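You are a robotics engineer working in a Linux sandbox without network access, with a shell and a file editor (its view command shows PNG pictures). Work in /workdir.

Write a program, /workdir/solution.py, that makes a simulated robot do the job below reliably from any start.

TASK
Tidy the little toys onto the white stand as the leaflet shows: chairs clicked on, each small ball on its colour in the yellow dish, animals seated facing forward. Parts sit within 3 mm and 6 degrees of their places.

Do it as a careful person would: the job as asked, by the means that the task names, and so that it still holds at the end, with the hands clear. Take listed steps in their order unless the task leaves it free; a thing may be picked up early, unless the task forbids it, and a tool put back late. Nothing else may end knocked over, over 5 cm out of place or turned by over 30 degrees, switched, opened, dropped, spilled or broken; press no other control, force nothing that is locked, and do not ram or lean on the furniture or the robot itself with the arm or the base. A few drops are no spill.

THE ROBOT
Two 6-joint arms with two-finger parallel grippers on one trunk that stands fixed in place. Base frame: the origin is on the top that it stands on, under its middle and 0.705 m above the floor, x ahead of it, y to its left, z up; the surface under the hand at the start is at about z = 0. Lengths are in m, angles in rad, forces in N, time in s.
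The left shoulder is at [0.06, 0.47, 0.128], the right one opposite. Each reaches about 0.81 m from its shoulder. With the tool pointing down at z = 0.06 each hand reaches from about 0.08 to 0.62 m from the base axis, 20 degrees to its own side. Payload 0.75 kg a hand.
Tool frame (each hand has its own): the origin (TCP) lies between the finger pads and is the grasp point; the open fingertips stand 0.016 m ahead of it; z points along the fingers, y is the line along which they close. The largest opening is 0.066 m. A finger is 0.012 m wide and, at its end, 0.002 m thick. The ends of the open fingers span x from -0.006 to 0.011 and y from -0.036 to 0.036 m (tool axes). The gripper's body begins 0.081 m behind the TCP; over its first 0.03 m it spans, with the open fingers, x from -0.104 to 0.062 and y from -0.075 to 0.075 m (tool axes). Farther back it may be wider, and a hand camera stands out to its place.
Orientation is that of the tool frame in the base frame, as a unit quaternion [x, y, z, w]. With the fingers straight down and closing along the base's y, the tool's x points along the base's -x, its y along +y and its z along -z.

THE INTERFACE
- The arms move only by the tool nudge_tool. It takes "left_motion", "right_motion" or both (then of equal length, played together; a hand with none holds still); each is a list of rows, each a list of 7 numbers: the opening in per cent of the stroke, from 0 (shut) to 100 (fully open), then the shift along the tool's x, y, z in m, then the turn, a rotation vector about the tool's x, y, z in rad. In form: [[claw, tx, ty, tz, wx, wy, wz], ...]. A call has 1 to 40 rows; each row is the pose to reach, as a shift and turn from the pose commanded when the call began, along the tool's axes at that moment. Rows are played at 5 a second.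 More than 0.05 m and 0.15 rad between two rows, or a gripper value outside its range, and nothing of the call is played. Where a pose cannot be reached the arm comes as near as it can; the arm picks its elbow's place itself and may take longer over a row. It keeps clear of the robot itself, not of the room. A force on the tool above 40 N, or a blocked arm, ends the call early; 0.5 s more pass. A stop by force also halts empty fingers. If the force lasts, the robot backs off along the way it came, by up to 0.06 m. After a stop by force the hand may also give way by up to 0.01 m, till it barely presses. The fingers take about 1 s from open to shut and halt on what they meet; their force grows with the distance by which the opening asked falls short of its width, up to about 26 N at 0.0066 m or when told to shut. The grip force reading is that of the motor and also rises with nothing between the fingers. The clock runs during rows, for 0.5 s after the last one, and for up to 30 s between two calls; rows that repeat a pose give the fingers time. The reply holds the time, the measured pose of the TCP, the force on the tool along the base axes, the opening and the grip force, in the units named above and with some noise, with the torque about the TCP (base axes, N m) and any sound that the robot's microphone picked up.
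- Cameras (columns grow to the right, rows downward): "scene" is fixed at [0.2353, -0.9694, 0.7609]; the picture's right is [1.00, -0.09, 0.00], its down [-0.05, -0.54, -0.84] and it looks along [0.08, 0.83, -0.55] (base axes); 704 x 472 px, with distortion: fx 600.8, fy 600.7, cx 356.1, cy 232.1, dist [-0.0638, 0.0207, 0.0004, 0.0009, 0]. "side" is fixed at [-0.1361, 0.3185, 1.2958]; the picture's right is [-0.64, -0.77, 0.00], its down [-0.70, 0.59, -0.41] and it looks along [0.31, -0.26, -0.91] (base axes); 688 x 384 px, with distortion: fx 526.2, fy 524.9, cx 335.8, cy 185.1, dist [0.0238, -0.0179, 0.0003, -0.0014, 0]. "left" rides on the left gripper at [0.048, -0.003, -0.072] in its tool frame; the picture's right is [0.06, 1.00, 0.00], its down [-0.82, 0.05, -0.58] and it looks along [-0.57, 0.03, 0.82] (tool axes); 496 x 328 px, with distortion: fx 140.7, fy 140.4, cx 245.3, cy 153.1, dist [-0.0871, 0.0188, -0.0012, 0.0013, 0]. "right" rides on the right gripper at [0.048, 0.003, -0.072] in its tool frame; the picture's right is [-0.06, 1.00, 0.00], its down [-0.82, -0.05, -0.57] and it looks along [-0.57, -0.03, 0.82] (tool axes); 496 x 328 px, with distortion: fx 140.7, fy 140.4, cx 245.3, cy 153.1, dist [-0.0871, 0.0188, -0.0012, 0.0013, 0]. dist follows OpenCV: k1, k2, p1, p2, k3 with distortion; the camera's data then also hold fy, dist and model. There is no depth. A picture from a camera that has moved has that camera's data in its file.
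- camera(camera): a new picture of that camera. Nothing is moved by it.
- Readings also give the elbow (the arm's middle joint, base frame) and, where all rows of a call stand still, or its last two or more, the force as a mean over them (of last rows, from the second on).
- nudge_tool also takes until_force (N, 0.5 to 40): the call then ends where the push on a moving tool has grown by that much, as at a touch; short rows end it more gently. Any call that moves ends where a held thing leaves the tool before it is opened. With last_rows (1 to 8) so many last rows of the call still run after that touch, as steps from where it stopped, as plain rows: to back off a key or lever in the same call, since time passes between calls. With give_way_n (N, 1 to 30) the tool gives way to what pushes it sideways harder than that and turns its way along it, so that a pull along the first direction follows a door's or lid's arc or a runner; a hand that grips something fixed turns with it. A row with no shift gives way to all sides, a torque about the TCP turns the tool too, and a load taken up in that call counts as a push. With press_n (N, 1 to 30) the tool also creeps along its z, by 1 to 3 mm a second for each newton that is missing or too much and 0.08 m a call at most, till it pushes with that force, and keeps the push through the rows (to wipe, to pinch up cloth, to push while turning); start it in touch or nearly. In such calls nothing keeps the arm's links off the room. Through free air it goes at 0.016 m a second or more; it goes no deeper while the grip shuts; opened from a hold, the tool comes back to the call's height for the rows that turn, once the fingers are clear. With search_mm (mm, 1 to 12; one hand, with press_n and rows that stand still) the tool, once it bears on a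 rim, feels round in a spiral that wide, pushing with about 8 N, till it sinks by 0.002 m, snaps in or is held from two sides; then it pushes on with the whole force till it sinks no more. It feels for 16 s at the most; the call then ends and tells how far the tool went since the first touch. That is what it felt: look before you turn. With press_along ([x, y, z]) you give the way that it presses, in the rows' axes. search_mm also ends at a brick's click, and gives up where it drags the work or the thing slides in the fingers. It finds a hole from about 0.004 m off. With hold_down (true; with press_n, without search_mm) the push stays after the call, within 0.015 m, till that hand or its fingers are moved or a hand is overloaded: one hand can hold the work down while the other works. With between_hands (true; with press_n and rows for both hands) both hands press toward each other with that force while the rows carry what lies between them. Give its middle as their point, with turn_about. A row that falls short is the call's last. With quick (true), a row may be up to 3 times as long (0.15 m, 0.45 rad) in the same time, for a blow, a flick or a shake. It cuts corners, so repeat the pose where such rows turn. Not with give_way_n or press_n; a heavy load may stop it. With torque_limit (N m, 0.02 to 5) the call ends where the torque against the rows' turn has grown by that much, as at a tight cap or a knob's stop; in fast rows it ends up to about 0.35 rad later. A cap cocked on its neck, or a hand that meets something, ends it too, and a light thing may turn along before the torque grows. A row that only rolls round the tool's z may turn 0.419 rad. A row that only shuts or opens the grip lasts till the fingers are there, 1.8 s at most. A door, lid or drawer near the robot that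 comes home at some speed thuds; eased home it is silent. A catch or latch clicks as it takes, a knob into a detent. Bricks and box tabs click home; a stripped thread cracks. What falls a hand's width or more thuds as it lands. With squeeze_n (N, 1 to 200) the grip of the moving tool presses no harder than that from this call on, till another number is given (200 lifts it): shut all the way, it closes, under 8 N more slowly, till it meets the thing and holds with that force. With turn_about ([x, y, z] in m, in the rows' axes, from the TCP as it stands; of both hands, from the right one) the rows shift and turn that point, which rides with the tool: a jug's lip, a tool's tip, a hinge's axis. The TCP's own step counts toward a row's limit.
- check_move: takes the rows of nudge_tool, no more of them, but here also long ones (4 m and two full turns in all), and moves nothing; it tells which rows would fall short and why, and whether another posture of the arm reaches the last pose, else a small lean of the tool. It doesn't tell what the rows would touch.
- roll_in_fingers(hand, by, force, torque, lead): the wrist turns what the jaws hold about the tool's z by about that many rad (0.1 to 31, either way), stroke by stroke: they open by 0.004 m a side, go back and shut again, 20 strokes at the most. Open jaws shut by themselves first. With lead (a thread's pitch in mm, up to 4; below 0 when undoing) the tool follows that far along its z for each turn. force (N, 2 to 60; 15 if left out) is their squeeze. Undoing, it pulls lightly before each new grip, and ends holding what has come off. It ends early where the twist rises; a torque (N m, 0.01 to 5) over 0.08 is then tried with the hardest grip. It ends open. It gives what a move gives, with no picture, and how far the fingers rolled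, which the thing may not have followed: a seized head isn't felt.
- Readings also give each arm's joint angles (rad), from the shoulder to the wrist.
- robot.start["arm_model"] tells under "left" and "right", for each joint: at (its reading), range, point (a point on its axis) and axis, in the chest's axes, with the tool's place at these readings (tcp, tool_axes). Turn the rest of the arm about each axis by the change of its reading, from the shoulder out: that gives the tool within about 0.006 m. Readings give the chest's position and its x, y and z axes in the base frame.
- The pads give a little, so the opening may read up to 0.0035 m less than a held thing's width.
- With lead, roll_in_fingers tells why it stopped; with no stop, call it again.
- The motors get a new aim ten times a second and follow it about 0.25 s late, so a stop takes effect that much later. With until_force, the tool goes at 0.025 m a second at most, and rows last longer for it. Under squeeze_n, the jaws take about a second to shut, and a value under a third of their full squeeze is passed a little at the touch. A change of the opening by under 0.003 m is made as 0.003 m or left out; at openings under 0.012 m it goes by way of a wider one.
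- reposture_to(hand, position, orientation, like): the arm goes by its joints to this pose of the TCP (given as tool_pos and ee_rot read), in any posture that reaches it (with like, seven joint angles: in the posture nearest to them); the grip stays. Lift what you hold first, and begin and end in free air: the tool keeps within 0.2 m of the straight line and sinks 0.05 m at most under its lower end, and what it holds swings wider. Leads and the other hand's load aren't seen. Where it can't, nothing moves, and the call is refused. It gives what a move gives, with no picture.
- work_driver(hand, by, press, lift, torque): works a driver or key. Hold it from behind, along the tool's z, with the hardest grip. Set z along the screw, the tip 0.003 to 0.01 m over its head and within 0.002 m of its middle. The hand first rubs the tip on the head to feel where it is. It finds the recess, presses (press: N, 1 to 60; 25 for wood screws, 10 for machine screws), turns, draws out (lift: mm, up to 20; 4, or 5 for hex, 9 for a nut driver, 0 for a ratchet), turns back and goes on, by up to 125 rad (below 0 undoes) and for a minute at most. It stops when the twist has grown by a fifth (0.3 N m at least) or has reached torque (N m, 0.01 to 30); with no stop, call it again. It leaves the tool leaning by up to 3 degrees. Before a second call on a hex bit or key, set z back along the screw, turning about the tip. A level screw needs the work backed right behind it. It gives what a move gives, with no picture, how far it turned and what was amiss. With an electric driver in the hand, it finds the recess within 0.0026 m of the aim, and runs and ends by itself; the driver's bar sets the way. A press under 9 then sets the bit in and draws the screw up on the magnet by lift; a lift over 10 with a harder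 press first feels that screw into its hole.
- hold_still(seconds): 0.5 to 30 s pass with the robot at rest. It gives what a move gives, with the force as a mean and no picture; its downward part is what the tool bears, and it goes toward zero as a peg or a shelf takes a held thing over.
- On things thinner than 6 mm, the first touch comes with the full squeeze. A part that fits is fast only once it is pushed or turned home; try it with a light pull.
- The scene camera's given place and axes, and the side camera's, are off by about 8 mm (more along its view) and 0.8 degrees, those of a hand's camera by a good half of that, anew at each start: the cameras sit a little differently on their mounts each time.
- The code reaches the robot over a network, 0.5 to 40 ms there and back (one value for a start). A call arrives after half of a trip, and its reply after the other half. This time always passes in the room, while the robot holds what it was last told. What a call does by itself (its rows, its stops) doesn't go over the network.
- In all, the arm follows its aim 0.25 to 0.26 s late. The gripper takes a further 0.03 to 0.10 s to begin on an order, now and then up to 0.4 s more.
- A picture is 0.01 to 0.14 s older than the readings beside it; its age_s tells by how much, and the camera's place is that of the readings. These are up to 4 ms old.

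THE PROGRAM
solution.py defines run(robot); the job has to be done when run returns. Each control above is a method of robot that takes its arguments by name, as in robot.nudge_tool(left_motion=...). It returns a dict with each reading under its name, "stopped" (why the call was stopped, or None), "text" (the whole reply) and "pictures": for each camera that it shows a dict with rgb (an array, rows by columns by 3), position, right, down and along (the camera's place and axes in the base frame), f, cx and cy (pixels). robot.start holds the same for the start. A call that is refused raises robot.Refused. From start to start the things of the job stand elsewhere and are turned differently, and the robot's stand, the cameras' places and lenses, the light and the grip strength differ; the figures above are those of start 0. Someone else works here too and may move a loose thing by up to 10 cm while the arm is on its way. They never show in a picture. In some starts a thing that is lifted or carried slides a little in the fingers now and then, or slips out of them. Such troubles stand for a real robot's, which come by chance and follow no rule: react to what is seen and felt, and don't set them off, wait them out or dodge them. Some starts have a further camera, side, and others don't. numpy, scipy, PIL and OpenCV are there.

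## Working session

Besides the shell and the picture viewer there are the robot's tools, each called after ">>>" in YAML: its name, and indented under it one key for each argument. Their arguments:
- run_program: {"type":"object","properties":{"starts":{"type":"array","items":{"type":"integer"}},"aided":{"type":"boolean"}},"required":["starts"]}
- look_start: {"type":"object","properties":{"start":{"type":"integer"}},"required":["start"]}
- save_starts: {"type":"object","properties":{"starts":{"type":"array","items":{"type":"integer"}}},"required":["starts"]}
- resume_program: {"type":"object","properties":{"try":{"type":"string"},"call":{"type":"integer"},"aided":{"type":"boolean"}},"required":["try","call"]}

Start 0 reads:
clock: 0.0
left_tool_pos: [0.3355, 0.1146, 0.2655]
left_ee_rot: [0.0, 1.0, 0.005, -0.005]
left_ft_force: [-1.0, -0.3, 0.0]
left_moment: [0.0, -0.02, -0.01]
left_finger_gap: 0.0661
left_grip_force: 0.0
left_joint angles: [0.911, 0.365, 0.0, 0.944, 0.0, 1.847, 0.909]
left_elbow: [0.1599, 0.341, 0.387]
right_tool_pos: [0.3218, -0.1472, 0.2213]
right_ee_rot: [0.0, 1.0, -0.005, -0.004]
right_ft_force: [0.9, 0.5, 0.7]
right_moment: [-0.01, 0.0, -0.01]
right_finger_gap: 0.0661
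right_grip_force: 0.1
right_joint angles: [0.888, 0.202, 0.0, 1.332, 0.002, 1.621, 0.887]
right_elbow: [0.1349, -0.378, 0.4101]
chest position: [-0.0001, -0.0001, 0.1279]
chest axes: [[1.0, -0.0002, 0.0], [0.0002, 1.0, 0.0], [0.0, 0.0, 1.0]]
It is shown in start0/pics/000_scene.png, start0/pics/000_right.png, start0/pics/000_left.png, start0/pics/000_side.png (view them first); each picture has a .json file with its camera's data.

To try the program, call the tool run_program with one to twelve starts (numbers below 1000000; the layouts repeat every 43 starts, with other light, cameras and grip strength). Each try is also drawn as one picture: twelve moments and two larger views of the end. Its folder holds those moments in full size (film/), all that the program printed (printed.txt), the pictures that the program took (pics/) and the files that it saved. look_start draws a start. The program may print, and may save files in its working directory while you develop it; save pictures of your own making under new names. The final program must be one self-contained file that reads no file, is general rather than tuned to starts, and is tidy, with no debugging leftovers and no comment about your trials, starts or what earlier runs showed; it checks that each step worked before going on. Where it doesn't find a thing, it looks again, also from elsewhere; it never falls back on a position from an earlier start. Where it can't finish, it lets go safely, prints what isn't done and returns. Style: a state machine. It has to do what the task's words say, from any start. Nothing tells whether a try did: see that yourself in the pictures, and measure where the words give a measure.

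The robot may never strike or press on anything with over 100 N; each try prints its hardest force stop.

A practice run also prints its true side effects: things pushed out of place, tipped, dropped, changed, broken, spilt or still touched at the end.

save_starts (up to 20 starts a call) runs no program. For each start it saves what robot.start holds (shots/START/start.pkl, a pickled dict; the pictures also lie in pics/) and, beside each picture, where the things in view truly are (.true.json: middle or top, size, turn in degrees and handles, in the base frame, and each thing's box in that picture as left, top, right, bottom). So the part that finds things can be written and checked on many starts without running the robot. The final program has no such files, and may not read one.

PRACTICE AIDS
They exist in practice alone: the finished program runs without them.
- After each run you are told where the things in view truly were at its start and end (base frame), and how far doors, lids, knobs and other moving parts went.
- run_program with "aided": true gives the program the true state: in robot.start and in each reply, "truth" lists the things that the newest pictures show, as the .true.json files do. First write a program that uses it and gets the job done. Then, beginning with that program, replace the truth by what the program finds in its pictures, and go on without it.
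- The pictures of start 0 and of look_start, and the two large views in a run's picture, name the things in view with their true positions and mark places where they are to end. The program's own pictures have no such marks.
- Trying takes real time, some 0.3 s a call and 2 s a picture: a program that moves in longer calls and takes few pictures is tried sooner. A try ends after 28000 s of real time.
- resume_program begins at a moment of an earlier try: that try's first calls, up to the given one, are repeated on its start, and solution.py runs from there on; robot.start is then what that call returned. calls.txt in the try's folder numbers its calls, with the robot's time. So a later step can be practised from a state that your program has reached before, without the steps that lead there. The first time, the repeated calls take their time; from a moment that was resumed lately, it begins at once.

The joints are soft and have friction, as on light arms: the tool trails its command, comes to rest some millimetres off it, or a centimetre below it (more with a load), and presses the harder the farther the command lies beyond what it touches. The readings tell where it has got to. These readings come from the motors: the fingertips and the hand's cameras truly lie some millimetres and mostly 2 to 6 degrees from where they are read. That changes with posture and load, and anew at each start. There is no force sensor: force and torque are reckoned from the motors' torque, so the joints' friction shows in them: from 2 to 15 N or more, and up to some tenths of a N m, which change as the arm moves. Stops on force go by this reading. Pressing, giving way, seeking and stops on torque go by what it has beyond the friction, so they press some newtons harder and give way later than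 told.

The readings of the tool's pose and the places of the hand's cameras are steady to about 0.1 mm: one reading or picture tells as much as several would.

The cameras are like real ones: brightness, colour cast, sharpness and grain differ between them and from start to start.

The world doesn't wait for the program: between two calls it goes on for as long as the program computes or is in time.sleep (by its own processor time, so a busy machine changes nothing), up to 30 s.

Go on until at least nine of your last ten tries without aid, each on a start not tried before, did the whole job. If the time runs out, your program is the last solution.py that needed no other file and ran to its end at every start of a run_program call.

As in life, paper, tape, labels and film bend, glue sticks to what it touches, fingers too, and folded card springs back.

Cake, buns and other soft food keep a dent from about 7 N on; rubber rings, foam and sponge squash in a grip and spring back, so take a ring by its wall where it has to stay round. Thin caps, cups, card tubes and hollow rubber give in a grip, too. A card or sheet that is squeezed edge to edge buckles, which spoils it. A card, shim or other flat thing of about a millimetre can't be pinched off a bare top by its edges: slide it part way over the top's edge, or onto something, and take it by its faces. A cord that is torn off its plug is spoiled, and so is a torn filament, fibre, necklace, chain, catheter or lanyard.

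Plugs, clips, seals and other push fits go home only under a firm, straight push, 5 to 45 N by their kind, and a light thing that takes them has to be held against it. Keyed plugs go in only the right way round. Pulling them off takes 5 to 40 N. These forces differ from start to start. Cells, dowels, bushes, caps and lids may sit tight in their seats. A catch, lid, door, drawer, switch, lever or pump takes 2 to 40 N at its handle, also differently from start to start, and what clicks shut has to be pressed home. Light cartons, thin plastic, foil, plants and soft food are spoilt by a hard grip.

```bash
cd /workdir && ls -laR . | head -50 && nproc && free -g && python3 -c "import cv2, numpy, scipy; print(cv2.__version__, numpy.__version__, scipy.__version__)"; for f in start0/pics/*.json; do echo $f; cat $f; echo; done
```

```text
.:
total 16
drwxr-xr-x  4 agent agent 4096 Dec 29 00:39 .
drwxr-xr-x 22 root  root  4096 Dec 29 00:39 ..
drwxr-xr-x  2 agent agent 4096 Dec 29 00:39 pics
drwxr-xr-x  3 agent agent 4096 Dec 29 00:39 start0

./pics:
total 8
drwxr-xr-x 2 agent agent 4096 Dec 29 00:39 .
drwxr-xr-x 4 agent agent 4096 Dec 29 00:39 ..

./start0:
total 12
drwxr-xr-x 3 agent agent 4096 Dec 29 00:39 .
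drwxr-xr-x 4 agent agent 4096 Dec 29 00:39 ..
drwxr-xr-x 2 agent agent 4096 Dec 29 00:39 pics

./start0/pics:
total 1336
drwxr-xr-x 2 agent agent   4096 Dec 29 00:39 .
drwxr-xr-x 3 agent agent   4096 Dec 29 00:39 ..
-rw-r--r-- 1 agent agent    274 Jan  1  1970 000_left.json
-rw-r--r-- 1 agent agent 263750 Jan  1  1970 000_left.png
-rw-r--r-- 1 agent agent    279 Jan  1  1970 000_right.json
-rw-r--r-- 1 agent agent 243332 Jan  1  1970 000_right.png
-rw-r--r-- 1 agent agent    276 Jan  1  1970 000_scene.json
-rw-r--r-- 1 agent agent 404016 Jan  1  1970 000_scene.png
-rw-r--r-- 1 agent agent    278 Jan  1  1970 000_side.json
-rw-r--r-- 1 agent agent 422671 Jan  1  1970 000_side.png
2
               total        used        free      shared  buff/cache   available
Mem:               3           0           3           0           0           3
Swap:              0           0           0
4.12.0 2.3.5 1.16.1
start0/pics/000_left.json
{"position": [0.2867, 0.1111, 0.3364], "right": [-0.058, 0.9983, 0.0097], "down": [0.8209, 0.0421, 0.5695], "along": [0.5681, 0.041, -0.822], "f": 140.7, "cx": 245.3, "cy": 153.1, "fy": 140.4, "dist": [-0.0871, 0.0188, -0.0012, 0.0013, 0], "model": "radial", "age_s": 0.115}
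start0/pics/000_right.json
{"position": [0.2733, -0.1443, 0.2945], "right": [0.0596, 0.9982, -0.0109], "down": [0.8212, -0.0428, 0.569], "along": [0.5675, -0.0429, -0.8222], "f": 140.7, "cx": 245.3, "cy": 153.1, "fy": 140.4, "dist": [-0.0871, 0.0188, -0.0012, 0.0013, 0], "model": "radial", "age_s": 0.106}
start0/pics/000_scene.json
{"position": [0.2353, -0.9694, 0.7609], "right": [0.9958, -0.091, 0.0], "down": [-0.0497, -0.5439, -0.8377], "along": [0.0763, 0.8342, -0.5461], "f": 600.8, "cx": 356.1, "cy": 232.1, "fy": 600.7, "dist": [-0.0638, 0.0207, 0.0004, 0.0009, 0], "model": "radial", "age_s": 0.122}
start0/pics/000_side.json
{"position": [-0.1361, 0.3185, 1.2958], "right": [-0.6424, -0.7663, 0.0], "down": [-0.7001, 0.587, -0.4065], "along": [0.3115, -0.2612, -0.9136], "f": 526.2, "cx": 335.8, "cy": 185.1, "fy": 524.9, "dist": [0.0238, -0.0179, 0.0003, -0.0014, 0], "model": "radial", "age_s": 0.107}
```

View /workdir/start0/pics/000_scene.png

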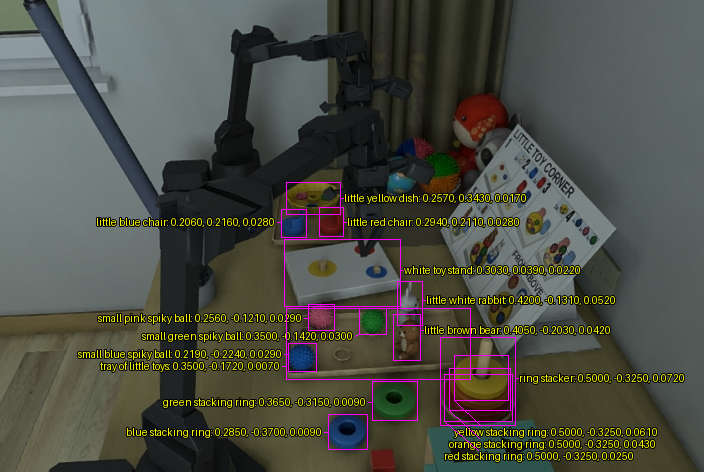

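View /workdir/start0/pics/000_right.png

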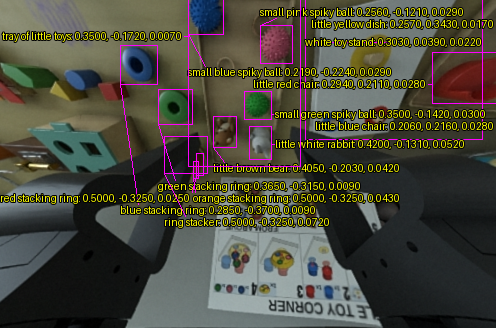

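View /workdir/start0/pics/000_left.png

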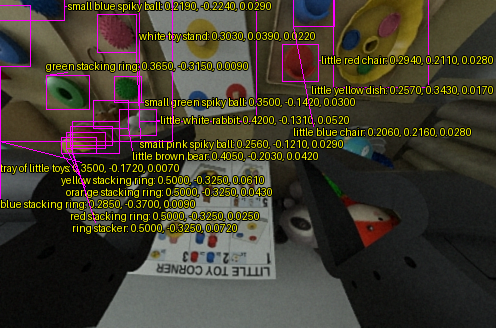

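View /workdir/start0/pics/000_side.png

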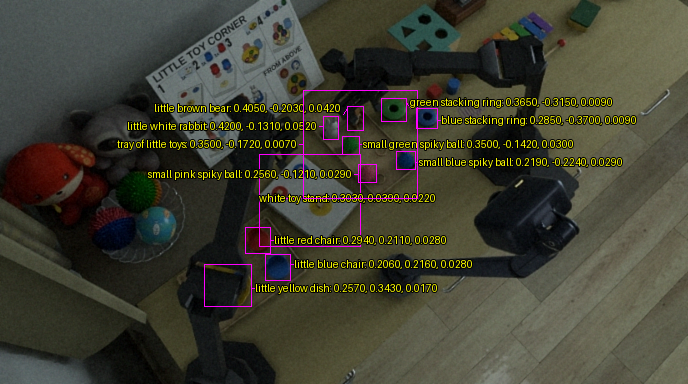

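>>> save_starts:
  starts: [0,1,2,3,4,5,6,7,8,9,10,11,12,13,14,15,16,17,18,19]

```text
shots/0: start.pkl, pics/000_scene.true.json, pics/000_right.true.json, pics/000_left.true.json, pics/000_side.true.json
shots/1: start.pkl, pics/000_scene.true.json, pics/000_right.true.json, pics/000_left.true.json, pics/000_side.true.json
shots/2: start.pkl, pics/000_scene.true.json, pics/000_right.true.json, pics/000_left.true.json, pics/000_side.true.json
shots/3: start.pkl, pics/000_scene.true.json, pics/000_right.true.json, pics/000_left.true.json, pics/000_side.true.json
shots/4: start.pkl, pics/000_scene.true.json, pics/000_right.true.json, pics/000_left.true.json, pics/000_side.true.json
shots/5: start.pkl, pics/000_scene.true.json, pics/000_right.true.json, pics/000_left.true.json, pics/000_side.true.json
shots/6: start.pkl, pics/000_scene.true.json, pics/000_right.true.json, pics/000_left.true.json, pics/000_side.true.json
shots/7: start.pkl, pics/000_scene.true.json, pics/000_right.true.json, pics/000_left.true.json, pics/000_side.true.json
shots/8: start.pkl, pics/000_scene.true.json, pics/000_right.true.json, pics/000_left.true.json, pics/000_side.true.json
shots/9: start.pkl, pics/000_scene.true.json, pics/000_right.true.json, pics/000_left.true.json, pics/000_side.true.json
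shots/10: start.pkl, pics/000_scene.true.json, pics/000_right.true.json, pics/000_left.true.json, pics/000_side.true.json
shots/11: start.pkl, pics/000_scene.true.json, pics/000_right.true.json, pics/000_left.true.json, pics/000_side.true.json
shots/12: start.pkl, pics/000_scene.true.json, pics/000_right.true.json, pics/000_left.true.json, pics/000_side.true.json
shots/13: start.pkl, pics/000_scene.true.json, pics/000_right.true.json, pics/000_left.true.json, pics/000_side.true.json
shots/14: start.pkl, pics/000_scene.true.json, pics/000_right.true.json, pics/000_left.true.json, pics/000_side.true.json
shots/15: start.pkl, pics/000_scene.true.json, pics/000_right.true.json, pics/000_left.true.json, pics/000_side.true.json
shots/16: start.pkl, pics/000_scene.true.json, pics/000_right.true.json, pics/000_left.true.json, pics/000_side.true.json
shots/17: start.pkl, pics/000_scene.true.json, pics/000_right.true.json, pics/000_left.true.json, pics/000_side.true.json
shots/18: start.pkl, pics/000_scene.true.json, pics/000_right.true.json, pics/000_left.true.json, pics/000_side.true.json
shots/19: start.pkl, pics/000_scene.true.json, pics/000_right.true.json, pics/000_left.true.json, pics/000_side.true.json
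```

>>> save_starts:
  starts: [20,21,22,23,24,25,26,27,28,29,30,31,32,33,34,35,36,37,38,39]

```text
shots/20: start.pkl, pics/000_scene.true.json, pics/000_right.true.json, pics/000_left.true.json, pics/000_side.true.json
shots/21: start.pkl, pics/000_scene.true.json, pics/000_right.true.json, pics/000_left.true.json, pics/000_side.true.json
shots/22: start.pkl, pics/000_scene.true.json, pics/000_right.true.json, pics/000_left.true.json, pics/000_side.true.json
shots/23: start.pkl, pics/000_scene.true.json, pics/000_right.true.json, pics/000_left.true.json, pics/000_side.true.json
shots/24: start.pkl, pics/000_scene.true.json, pics/000_right.true.json, pics/000_left.true.json, pics/000_side.true.json
shots/25: start.pkl, pics/000_scene.true.json, pics/000_right.true.json, pics/000_left.true.json, pics/000_side.true.json
shots/26: start.pkl, pics/000_scene.true.json, pics/000_right.true.json, pics/000_left.true.json, pics/000_side.true.json
shots/27: start.pkl, pics/000_scene.true.json, pics/000_right.true.json, pics/000_left.true.json, pics/000_side.true.json
shots/28: start.pkl, pics/000_scene.true.json, pics/000_right.true.json, pics/000_left.true.json, pics/000_side.true.json
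shots/29: start.pkl, pics/000_scene.true.json, pics/000_right.true.json, pics/000_left.true.json, pics/000_side.true.json
shots/30: start.pkl, pics/000_scene.true.json, pics/000_right.true.json, pics/000_left.true.json, pics/000_side.true.json
shots/31: start.pkl, pics/000_scene.true.json, pics/000_right.true.json, pics/000_left.true.json, pics/000_side.true.json
shots/32: start.pkl, pics/000_scene.true.json, pics/000_right.true.json, pics/000_left.true.json, pics/000_side.true.json
shots/33: start.pkl, pics/000_scene.true.json, pics/000_right.true.json, pics/000_left.true.json, pics/000_side.true.json
shots/34: start.pkl, pics/000_scene.true.json, pics/000_right.true.json, pics/000_left.true.json, pics/000_side.true.json
shots/35: start.pkl, pics/000_scene.true.json, pics/000_right.true.json, pics/000_left.true.json, pics/000_side.true.json
shots/36: start.pkl, pics/000_scene.true.json, pics/000_right.true.json, pics/000_left.true.json, pics/000_side.true.json
shots/37: start.pkl, pics/000_scene.true.json, pics/000_right.true.json, pics/000_left.true.json, pics/000_side.true.json
shots/38: start.pkl, pics/000_scene.true.json, pics/000_right.true.json, pics/000_left.true.json, pics/000_side.true.json
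shots/39: start.pkl, pics/000_scene.true.json, pics/000_right.true.json, pics/000_left.true.json, pics/000_side.true.json
```

```bash
cd /workdir && ls -R shots/0 && cat shots/0/pics/000_scene.true.json; python3 -c "
import pickle
s=pickle.load(open('shots/0/start.pkl','rb'))
for k,v in s.items():
    if k=='pictures':
        for c,p in v.items(): print(c,{a:(b if a!='rgb' else b.shape) for a,b in p.items()})
    else: print(k,':',v)
"; pip list 2>/dev/null; which gcc g++ clang
```

```text
shots/0:
pics
start.pkl

shots/0/pics:
000_left.json
000_left.png
000_left.true.json
000_right.json
000_right.png
000_right.true.json
000_scene.json
000_scene.png
000_scene.true.json
000_side.json
000_side.png
000_side.true.json
{"time_s": 0.0, "things": [{"name": "white toy stand", "centre": [0.303, 0.039, 0.022], "size": [0.16, 0.21, 0.043], "yaw": -79.0, "tilt": 0, "foot_top_z": [0.0, 0.043], "box": [284, 239, 400, 306]}, {"name": "little yellow dish", "centre": [0.257, 0.343, 0.017], "size": [0.134, 0.134, 0.024], "yaw": -68.0, "tilt": 0, "foot_top_z": [0.005, 0.029], "box": [286, 182, 340, 214]}, {"name": "small pink spiky ball", "centre": [0.256, -0.121, 0.029], "size": [0.047, 0.047, 0.047], "yaw": 145.0, "tilt": 32, "foot_top_z": [-0.006, 0.063], "box": [308, 304, 334, 330]}, {"name": "small blue spiky ball", "centre": [0.219, -0.224, 0.029], "size": [0.047, 0.047, 0.047], "yaw": -90.0, "tilt": 122, "foot_top_z": [-0.008, 0.065], "box": [288, 343, 316, 371]}, {"name": "small green spiky ball", "centre": [0.35, -0.142, 0.03], "size": [0.047, 0.047, 0.047], "yaw": -90.0, "tilt": 0, "foot_top_z": [0.006, 0.053], "box": [359, 308, 386, 334]}, {"name": "little brown bear", "centre": [0.405, -0.203, 0.042], "size": [0.044, 0.044, 0.074], "yaw": -75.0, "tilt": 0, "foot_top_z": [0.005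, 0.079], "box": [393, 314, 420, 360]}, {"name": "little white rabbit", "centre": [0.42, -0.131, 0.052], "size": [0.044, 0.044, 0.095], "yaw": 66.0, "tilt": 0, "foot_top_z": [0.005, 0.1], "box": [397, 281, 422, 325]}, {"name": "little red chair", "centre": [0.294, 0.211, 0.028], "size": [0.056, 0.056, 0.046], "yaw": -81.0, "tilt": 0, "foot_top_z": [0.005, 0.051], "box": [319, 207, 343, 236]}, {"name": "little blue chair", "centre": [0.206, 0.216, 0.028], "size": [0.056, 0.056, 0.046], "yaw": -113.0, "tilt": 0, "foot_top_z": [0.005, 0.051], "box": [281, 209, 306, 237]}, {"name": "tray of little toys", "centre": [0.35, -0.172, 0.007], "size": [0.15, 0.32, 0.014], "yaw": -90.0, "tilt": 0, "foot_top_z": [0.0, 0.014], "box": [286, 308, 470, 379]}, {"name": "green stacking ring", "centre": [0.365, -0.315, 0.009], "size": [0.072, 0.072, 0.018], "yaw": -90.0, "tilt": 0, "foot_top_z": [0.0, 0.018], "box": [372, 381, 417, 420]}, {"name": "yellow stacking ring", "centre": [0.5, -0.325, 0.061], "size": [0.084, 0.084, 0.018], "yaw": -90.0, "tilt": 0, "foot_top_z": [0.052, 0.07], "box": [454, 355, 508, 400]}, {"name": "orange stacking ring", "centre": [0.5, -0.325, 0.043], "size": [0.096, 0.096, 0.018], "yaw": -90.0, "tilt": 0, "foot_top_z": [0.034, 0.052], "box": [449, 368, 510, 410]}, {"name": "blue stacking ring", "centre": [0.285, -0.37, 0.009], "size": [0.06, 0.06, 0.018], "yaw": -90.0, "tilt": 0, "foot_top_z": [0.0, 0.018], "box": [328, 414, 367, 449]}, {"name": "red stacking ring", "centre": [0.5, -0.325, 0.025], "size": [0.108, 0.108, 0.018], "yaw": -90.0, "tilt": 0, "foot_top_z": [0.016, 0.034], "box": [444, 374, 512, 421]}, {"name": "ring stacker", "centre": [0.5, -0.325, 0.072], "size": [0.12, 0.12, 0.143], "yaw": -90.0, "tilt": 0, "foot_top_z": [0.0, 0.143], "box": [440, 337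, 515, 425]}]}stopped : None
text : clock: 0.0
left_tool_pos: [0.3355, 0.1146, 0.2655]
left_ee_rot: [0.0, 1.0, 0.005, -0.005]
left_ft_force: [-1.0, -0.3, 0.0]
left_moment: [0.0, -0.02, -0.01]
left_finger_gap: 0.0661
left_grip_force: 0.0
left_joint angles: [0.911, 0.365, 0.0, 0.944, 0.0, 1.847, 0.909]
left_elbow: [0.1599, 0.341, 0.387]
right_tool_pos: [0.3218, -0.1472, 0.2213]
right_ee_rot: [0.0, 1.0, -0.005, -0.004]
right_ft_force: [0.9, 0.5, 0.7]
right_moment: [-0.01, 0.0, -0.01]
right_finger_gap: 0.0661
right_grip_force: 0.1
right_joint angles: [0.888, 0.202, 0.0, 1.332, 0.002, 1.621, 0.887]
right_elbow: [0.1349, -0.378, 0.4101]
chest position: [-0.0001, -0.0001, 0.1279]
chest axes: [[1.0, -0.0002, 0.0], [0.0002, 1.0, 0.0], [0.0, 0.0, 1.0]]
clock : 0.0
left_tool_pos : [0.3355, 0.1146, 0.2655]
left_ee_rot : [0.0, 1.0, 0.005, -0.005]
left_ft_force : [-1.0, -0.3, 0.0]
left_moment : [0.0, -0.02, -0.01]
left_finger_gap : 0.0661
left_grip_force : 0.0
left_joint angles : [0.911, 0.365, 0.0, 0.944, 0.0, 1.847, 0.909]
left_elbow : [0.1599, 0.341, 0.387]
right_tool_pos : [0.3218, -0.1472, 0.2213]
right_ee_rot : [0.0, 1.0, -0.005, -0.004]
right_ft_force : [0.9, 0.5, 0.7]
right_moment : [-0.01, 0.0, -0.01]
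right_finger_gap : 0.0661
right_grip_force : 0.1
right_joint angles : [0.888, 0.202, 0.0, 1.332, 0.002, 1.621, 0.887]
right_elbow : [0.1349, -0.378, 0.4101]
chest position : [-0.0001, -0.0001, 0.1279]
chest axes : [[1.0, -0.0002, 0.0], [0.0002, 1.0, 0.0], [0.0, 0.0, 1.0]]
scene {'position': array([ 0.2353, -0.9694,  0.7609]), 'right': array([ 0.9958, -0.091 ,  0.    ]), 'down': array([-0.0497, -0.5439, -0.8377]), 'along': array([ 0.0763,  0.8342, -0.5461]), 'f': 600.8, 'cx': 356.1, 'cy': 232.1, 'fy': 600.7, 'dist': array([-0.0638,  0.0207,  0.0004,  0.0009,  0.    ]), 'model': 'radial', 'age_s': 0.122, 'rgb': (472, 704, 3)}
right {'position': array([ 0.2733, -0.1443,  0.2945]), 'right': array([ 0.0596,  0.9982, -0.0109]), 'down': array([ 0.8212, -0.0428,  0.569 ]), 'along': array([ 0.5675, -0.0429, -0.8222]), 'f': 140.7, 'cx': 245.3, 'cy': 153.1, 'fy': 140.4, 'dist': array([-0.0871,  0.0188, -0.0012,  0.0013,  0.    ]), 'model': 'radial', 'age_s': 0.106, 'rgb': (328, 496, 3)}
left {'position': array([0.2867, 0.1111, 0.3364]), 'right': array([-0.058 ,  0.9983,  0.0097]), 'down': array([0.8209, 0.0421, 0.5695]), 'along': array([ 0.5681,  0.041 , -0.822 ]), 'f': 140.7, 'cx': 245.3, 'cy': 153.1, 'fy': 140.4, 'dist': array([-0.0871,  0.0188, -0.0012,  0.0013,  0.    ]), 'model': 'radial', 'age_s': 0.115, 'rgb': (328, 496, 3)}
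side {'position': array([-0.1361,  0.3185,  1.2958]), 'right': array([-0.6424, -0.7663,  0.    ]), 'down': array([-0.7001,  0.587 , -0.4065]), 'along': array([ 0.3115, -0.2612, -0.9136]), 'f': 526.2, 'cx': 335.8, 'cy': 185.1, 'fy': 524.9, 'dist': array([ 0.0238, -0.0179,  0.0003, -0.0014,  0.    ]), 'model': 'radial', 'age_s': 0.107, 'rgb': (384, 688, 3)}
arm_model : {'left': {'at': [0.91124, 0.36442, 0.0, 0.94352, 0.0007, 1.84708, 0.91019], 'range': [[-3.05433, 3.05433], [-1.81514, 1.22173], [0.0, 0.0], [0.03491, 3.10669], [-3.05433, 3.05433], [-1.8326, 2.19911], [-3.05433, 3.05433]], 'point': [[0.06, 0.47, -0.048], [0.06, 0.47, 0.0], [0.06, 0.47, 0.0], [0.1596, 0.3415, 0.2591], [0.278, 0.1889, 0.3111], [0.3371, 0.1126, 0.3371], [0.3362, 0.1136, 0.2323]], 'axis': [[0.0, 0.0, -1.0], [0.7903, 0.6127, 0.0], [0.0, 0.0, 0.0], [0.7903, 0.6127, 0.0], [-0.5917, 0.7631, -0.2599], [0.7904, 0.6126, -0.0006], [0.0087, -0.0102, 0.9999]], 'slides': [False, False, False, False, False, False, False], 'tcp': [0.3355, 0.1146, 0.1373], 'tool_axes': [[-1.0, 0.0005, 0.0079], [0.0005, 0.9999, 0.0102], [-0.0079, 0.0102, -0.9999]]}, 'right': {'at': [0.88907, 0.20211, 0.0, 1.33169, 0.00122, 1.62124, 0.88733], 'range': [[-3.05433, 3.05433], [-1.81514, 1.22173], [0.0, 0.0], [0.03491, 3.10669], [-3.05433, 3.05433], [-1.8326, 2.19911], [-3.05433, 3.05433]], 'point': [[0.06, -0.47, -0.048], [0.06, -0.47, 0.0], [0.06, -0.47, 0.0], [0.1347, -0.3779, 0.282], [0.2607, -0.2227, 0.2894], [0.3236, -0.1451, 0.2931], [0.3226, -0.1461, 0.1883]], 'axis': [[0.0, 0.0, 1.0], [-0.7765, 0.6301, 0.0], [0.0, 0.0, 0.0], [-0.7765, 0.6301, 0.0], [0.6297, 0.776, 0.037], [-0.7765, 0.6301, 0.0013], [-0.0095, -0.0096, -0.9999]], 'slides': [False, False, False, False, False, False, False], 'tcp': [0.3218, -0.1471, 0.0933], 'tool_axes':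 [[-1.0, -0.001, 0.0087], [-0.0011, 1.0, -0.0096], [-0.0087, -0.0096, -0.9999]]}}which: no gcc in (/usr/local/sbin:/usr/local/bin:/usr/sbin:/usr/bin:/sbin:/bin)
which: no g++ in (/usr/local/sbin:/usr/local/bin:/usr/sbin:/usr/bin:/sbin:/bin)
which: no clang in (/usr/local/sbin:/usr/local/bin:/usr/sbin:/usr/bin:/sbin:/bin)
```

>>> save_starts:
  starts: [40,41,42,43,44,45]

```text
shots/40: start.pkl, pics/000_scene.true.json, pics/000_right.true.json, pics/000_left.true.json, pics/000_side.true.json
shots/41: start.pkl, pics/000_scene.true.json, pics/000_right.true.json, pics/000_left.true.json, pics/000_side.true.json
shots/42: start.pkl, pics/000_scene.true.json, pics/000_right.true.json, pics/000_left.true.json, pics/000_side.true.json
shots/43: start.pkl, pics/000_scene.true.json, pics/000_right.true.json, pics/000_left.true.json, pics/000_side.true.json
shots/44: start.pkl, pics/000_scene.true.json, pics/000_right.true.json, pics/000_left.true.json, pics/000_side.true.json
shots/45: start.pkl, pics/000_scene.true.json, pics/000_right.true.json, pics/000_left.true.json, pics/000_side.true.json
```

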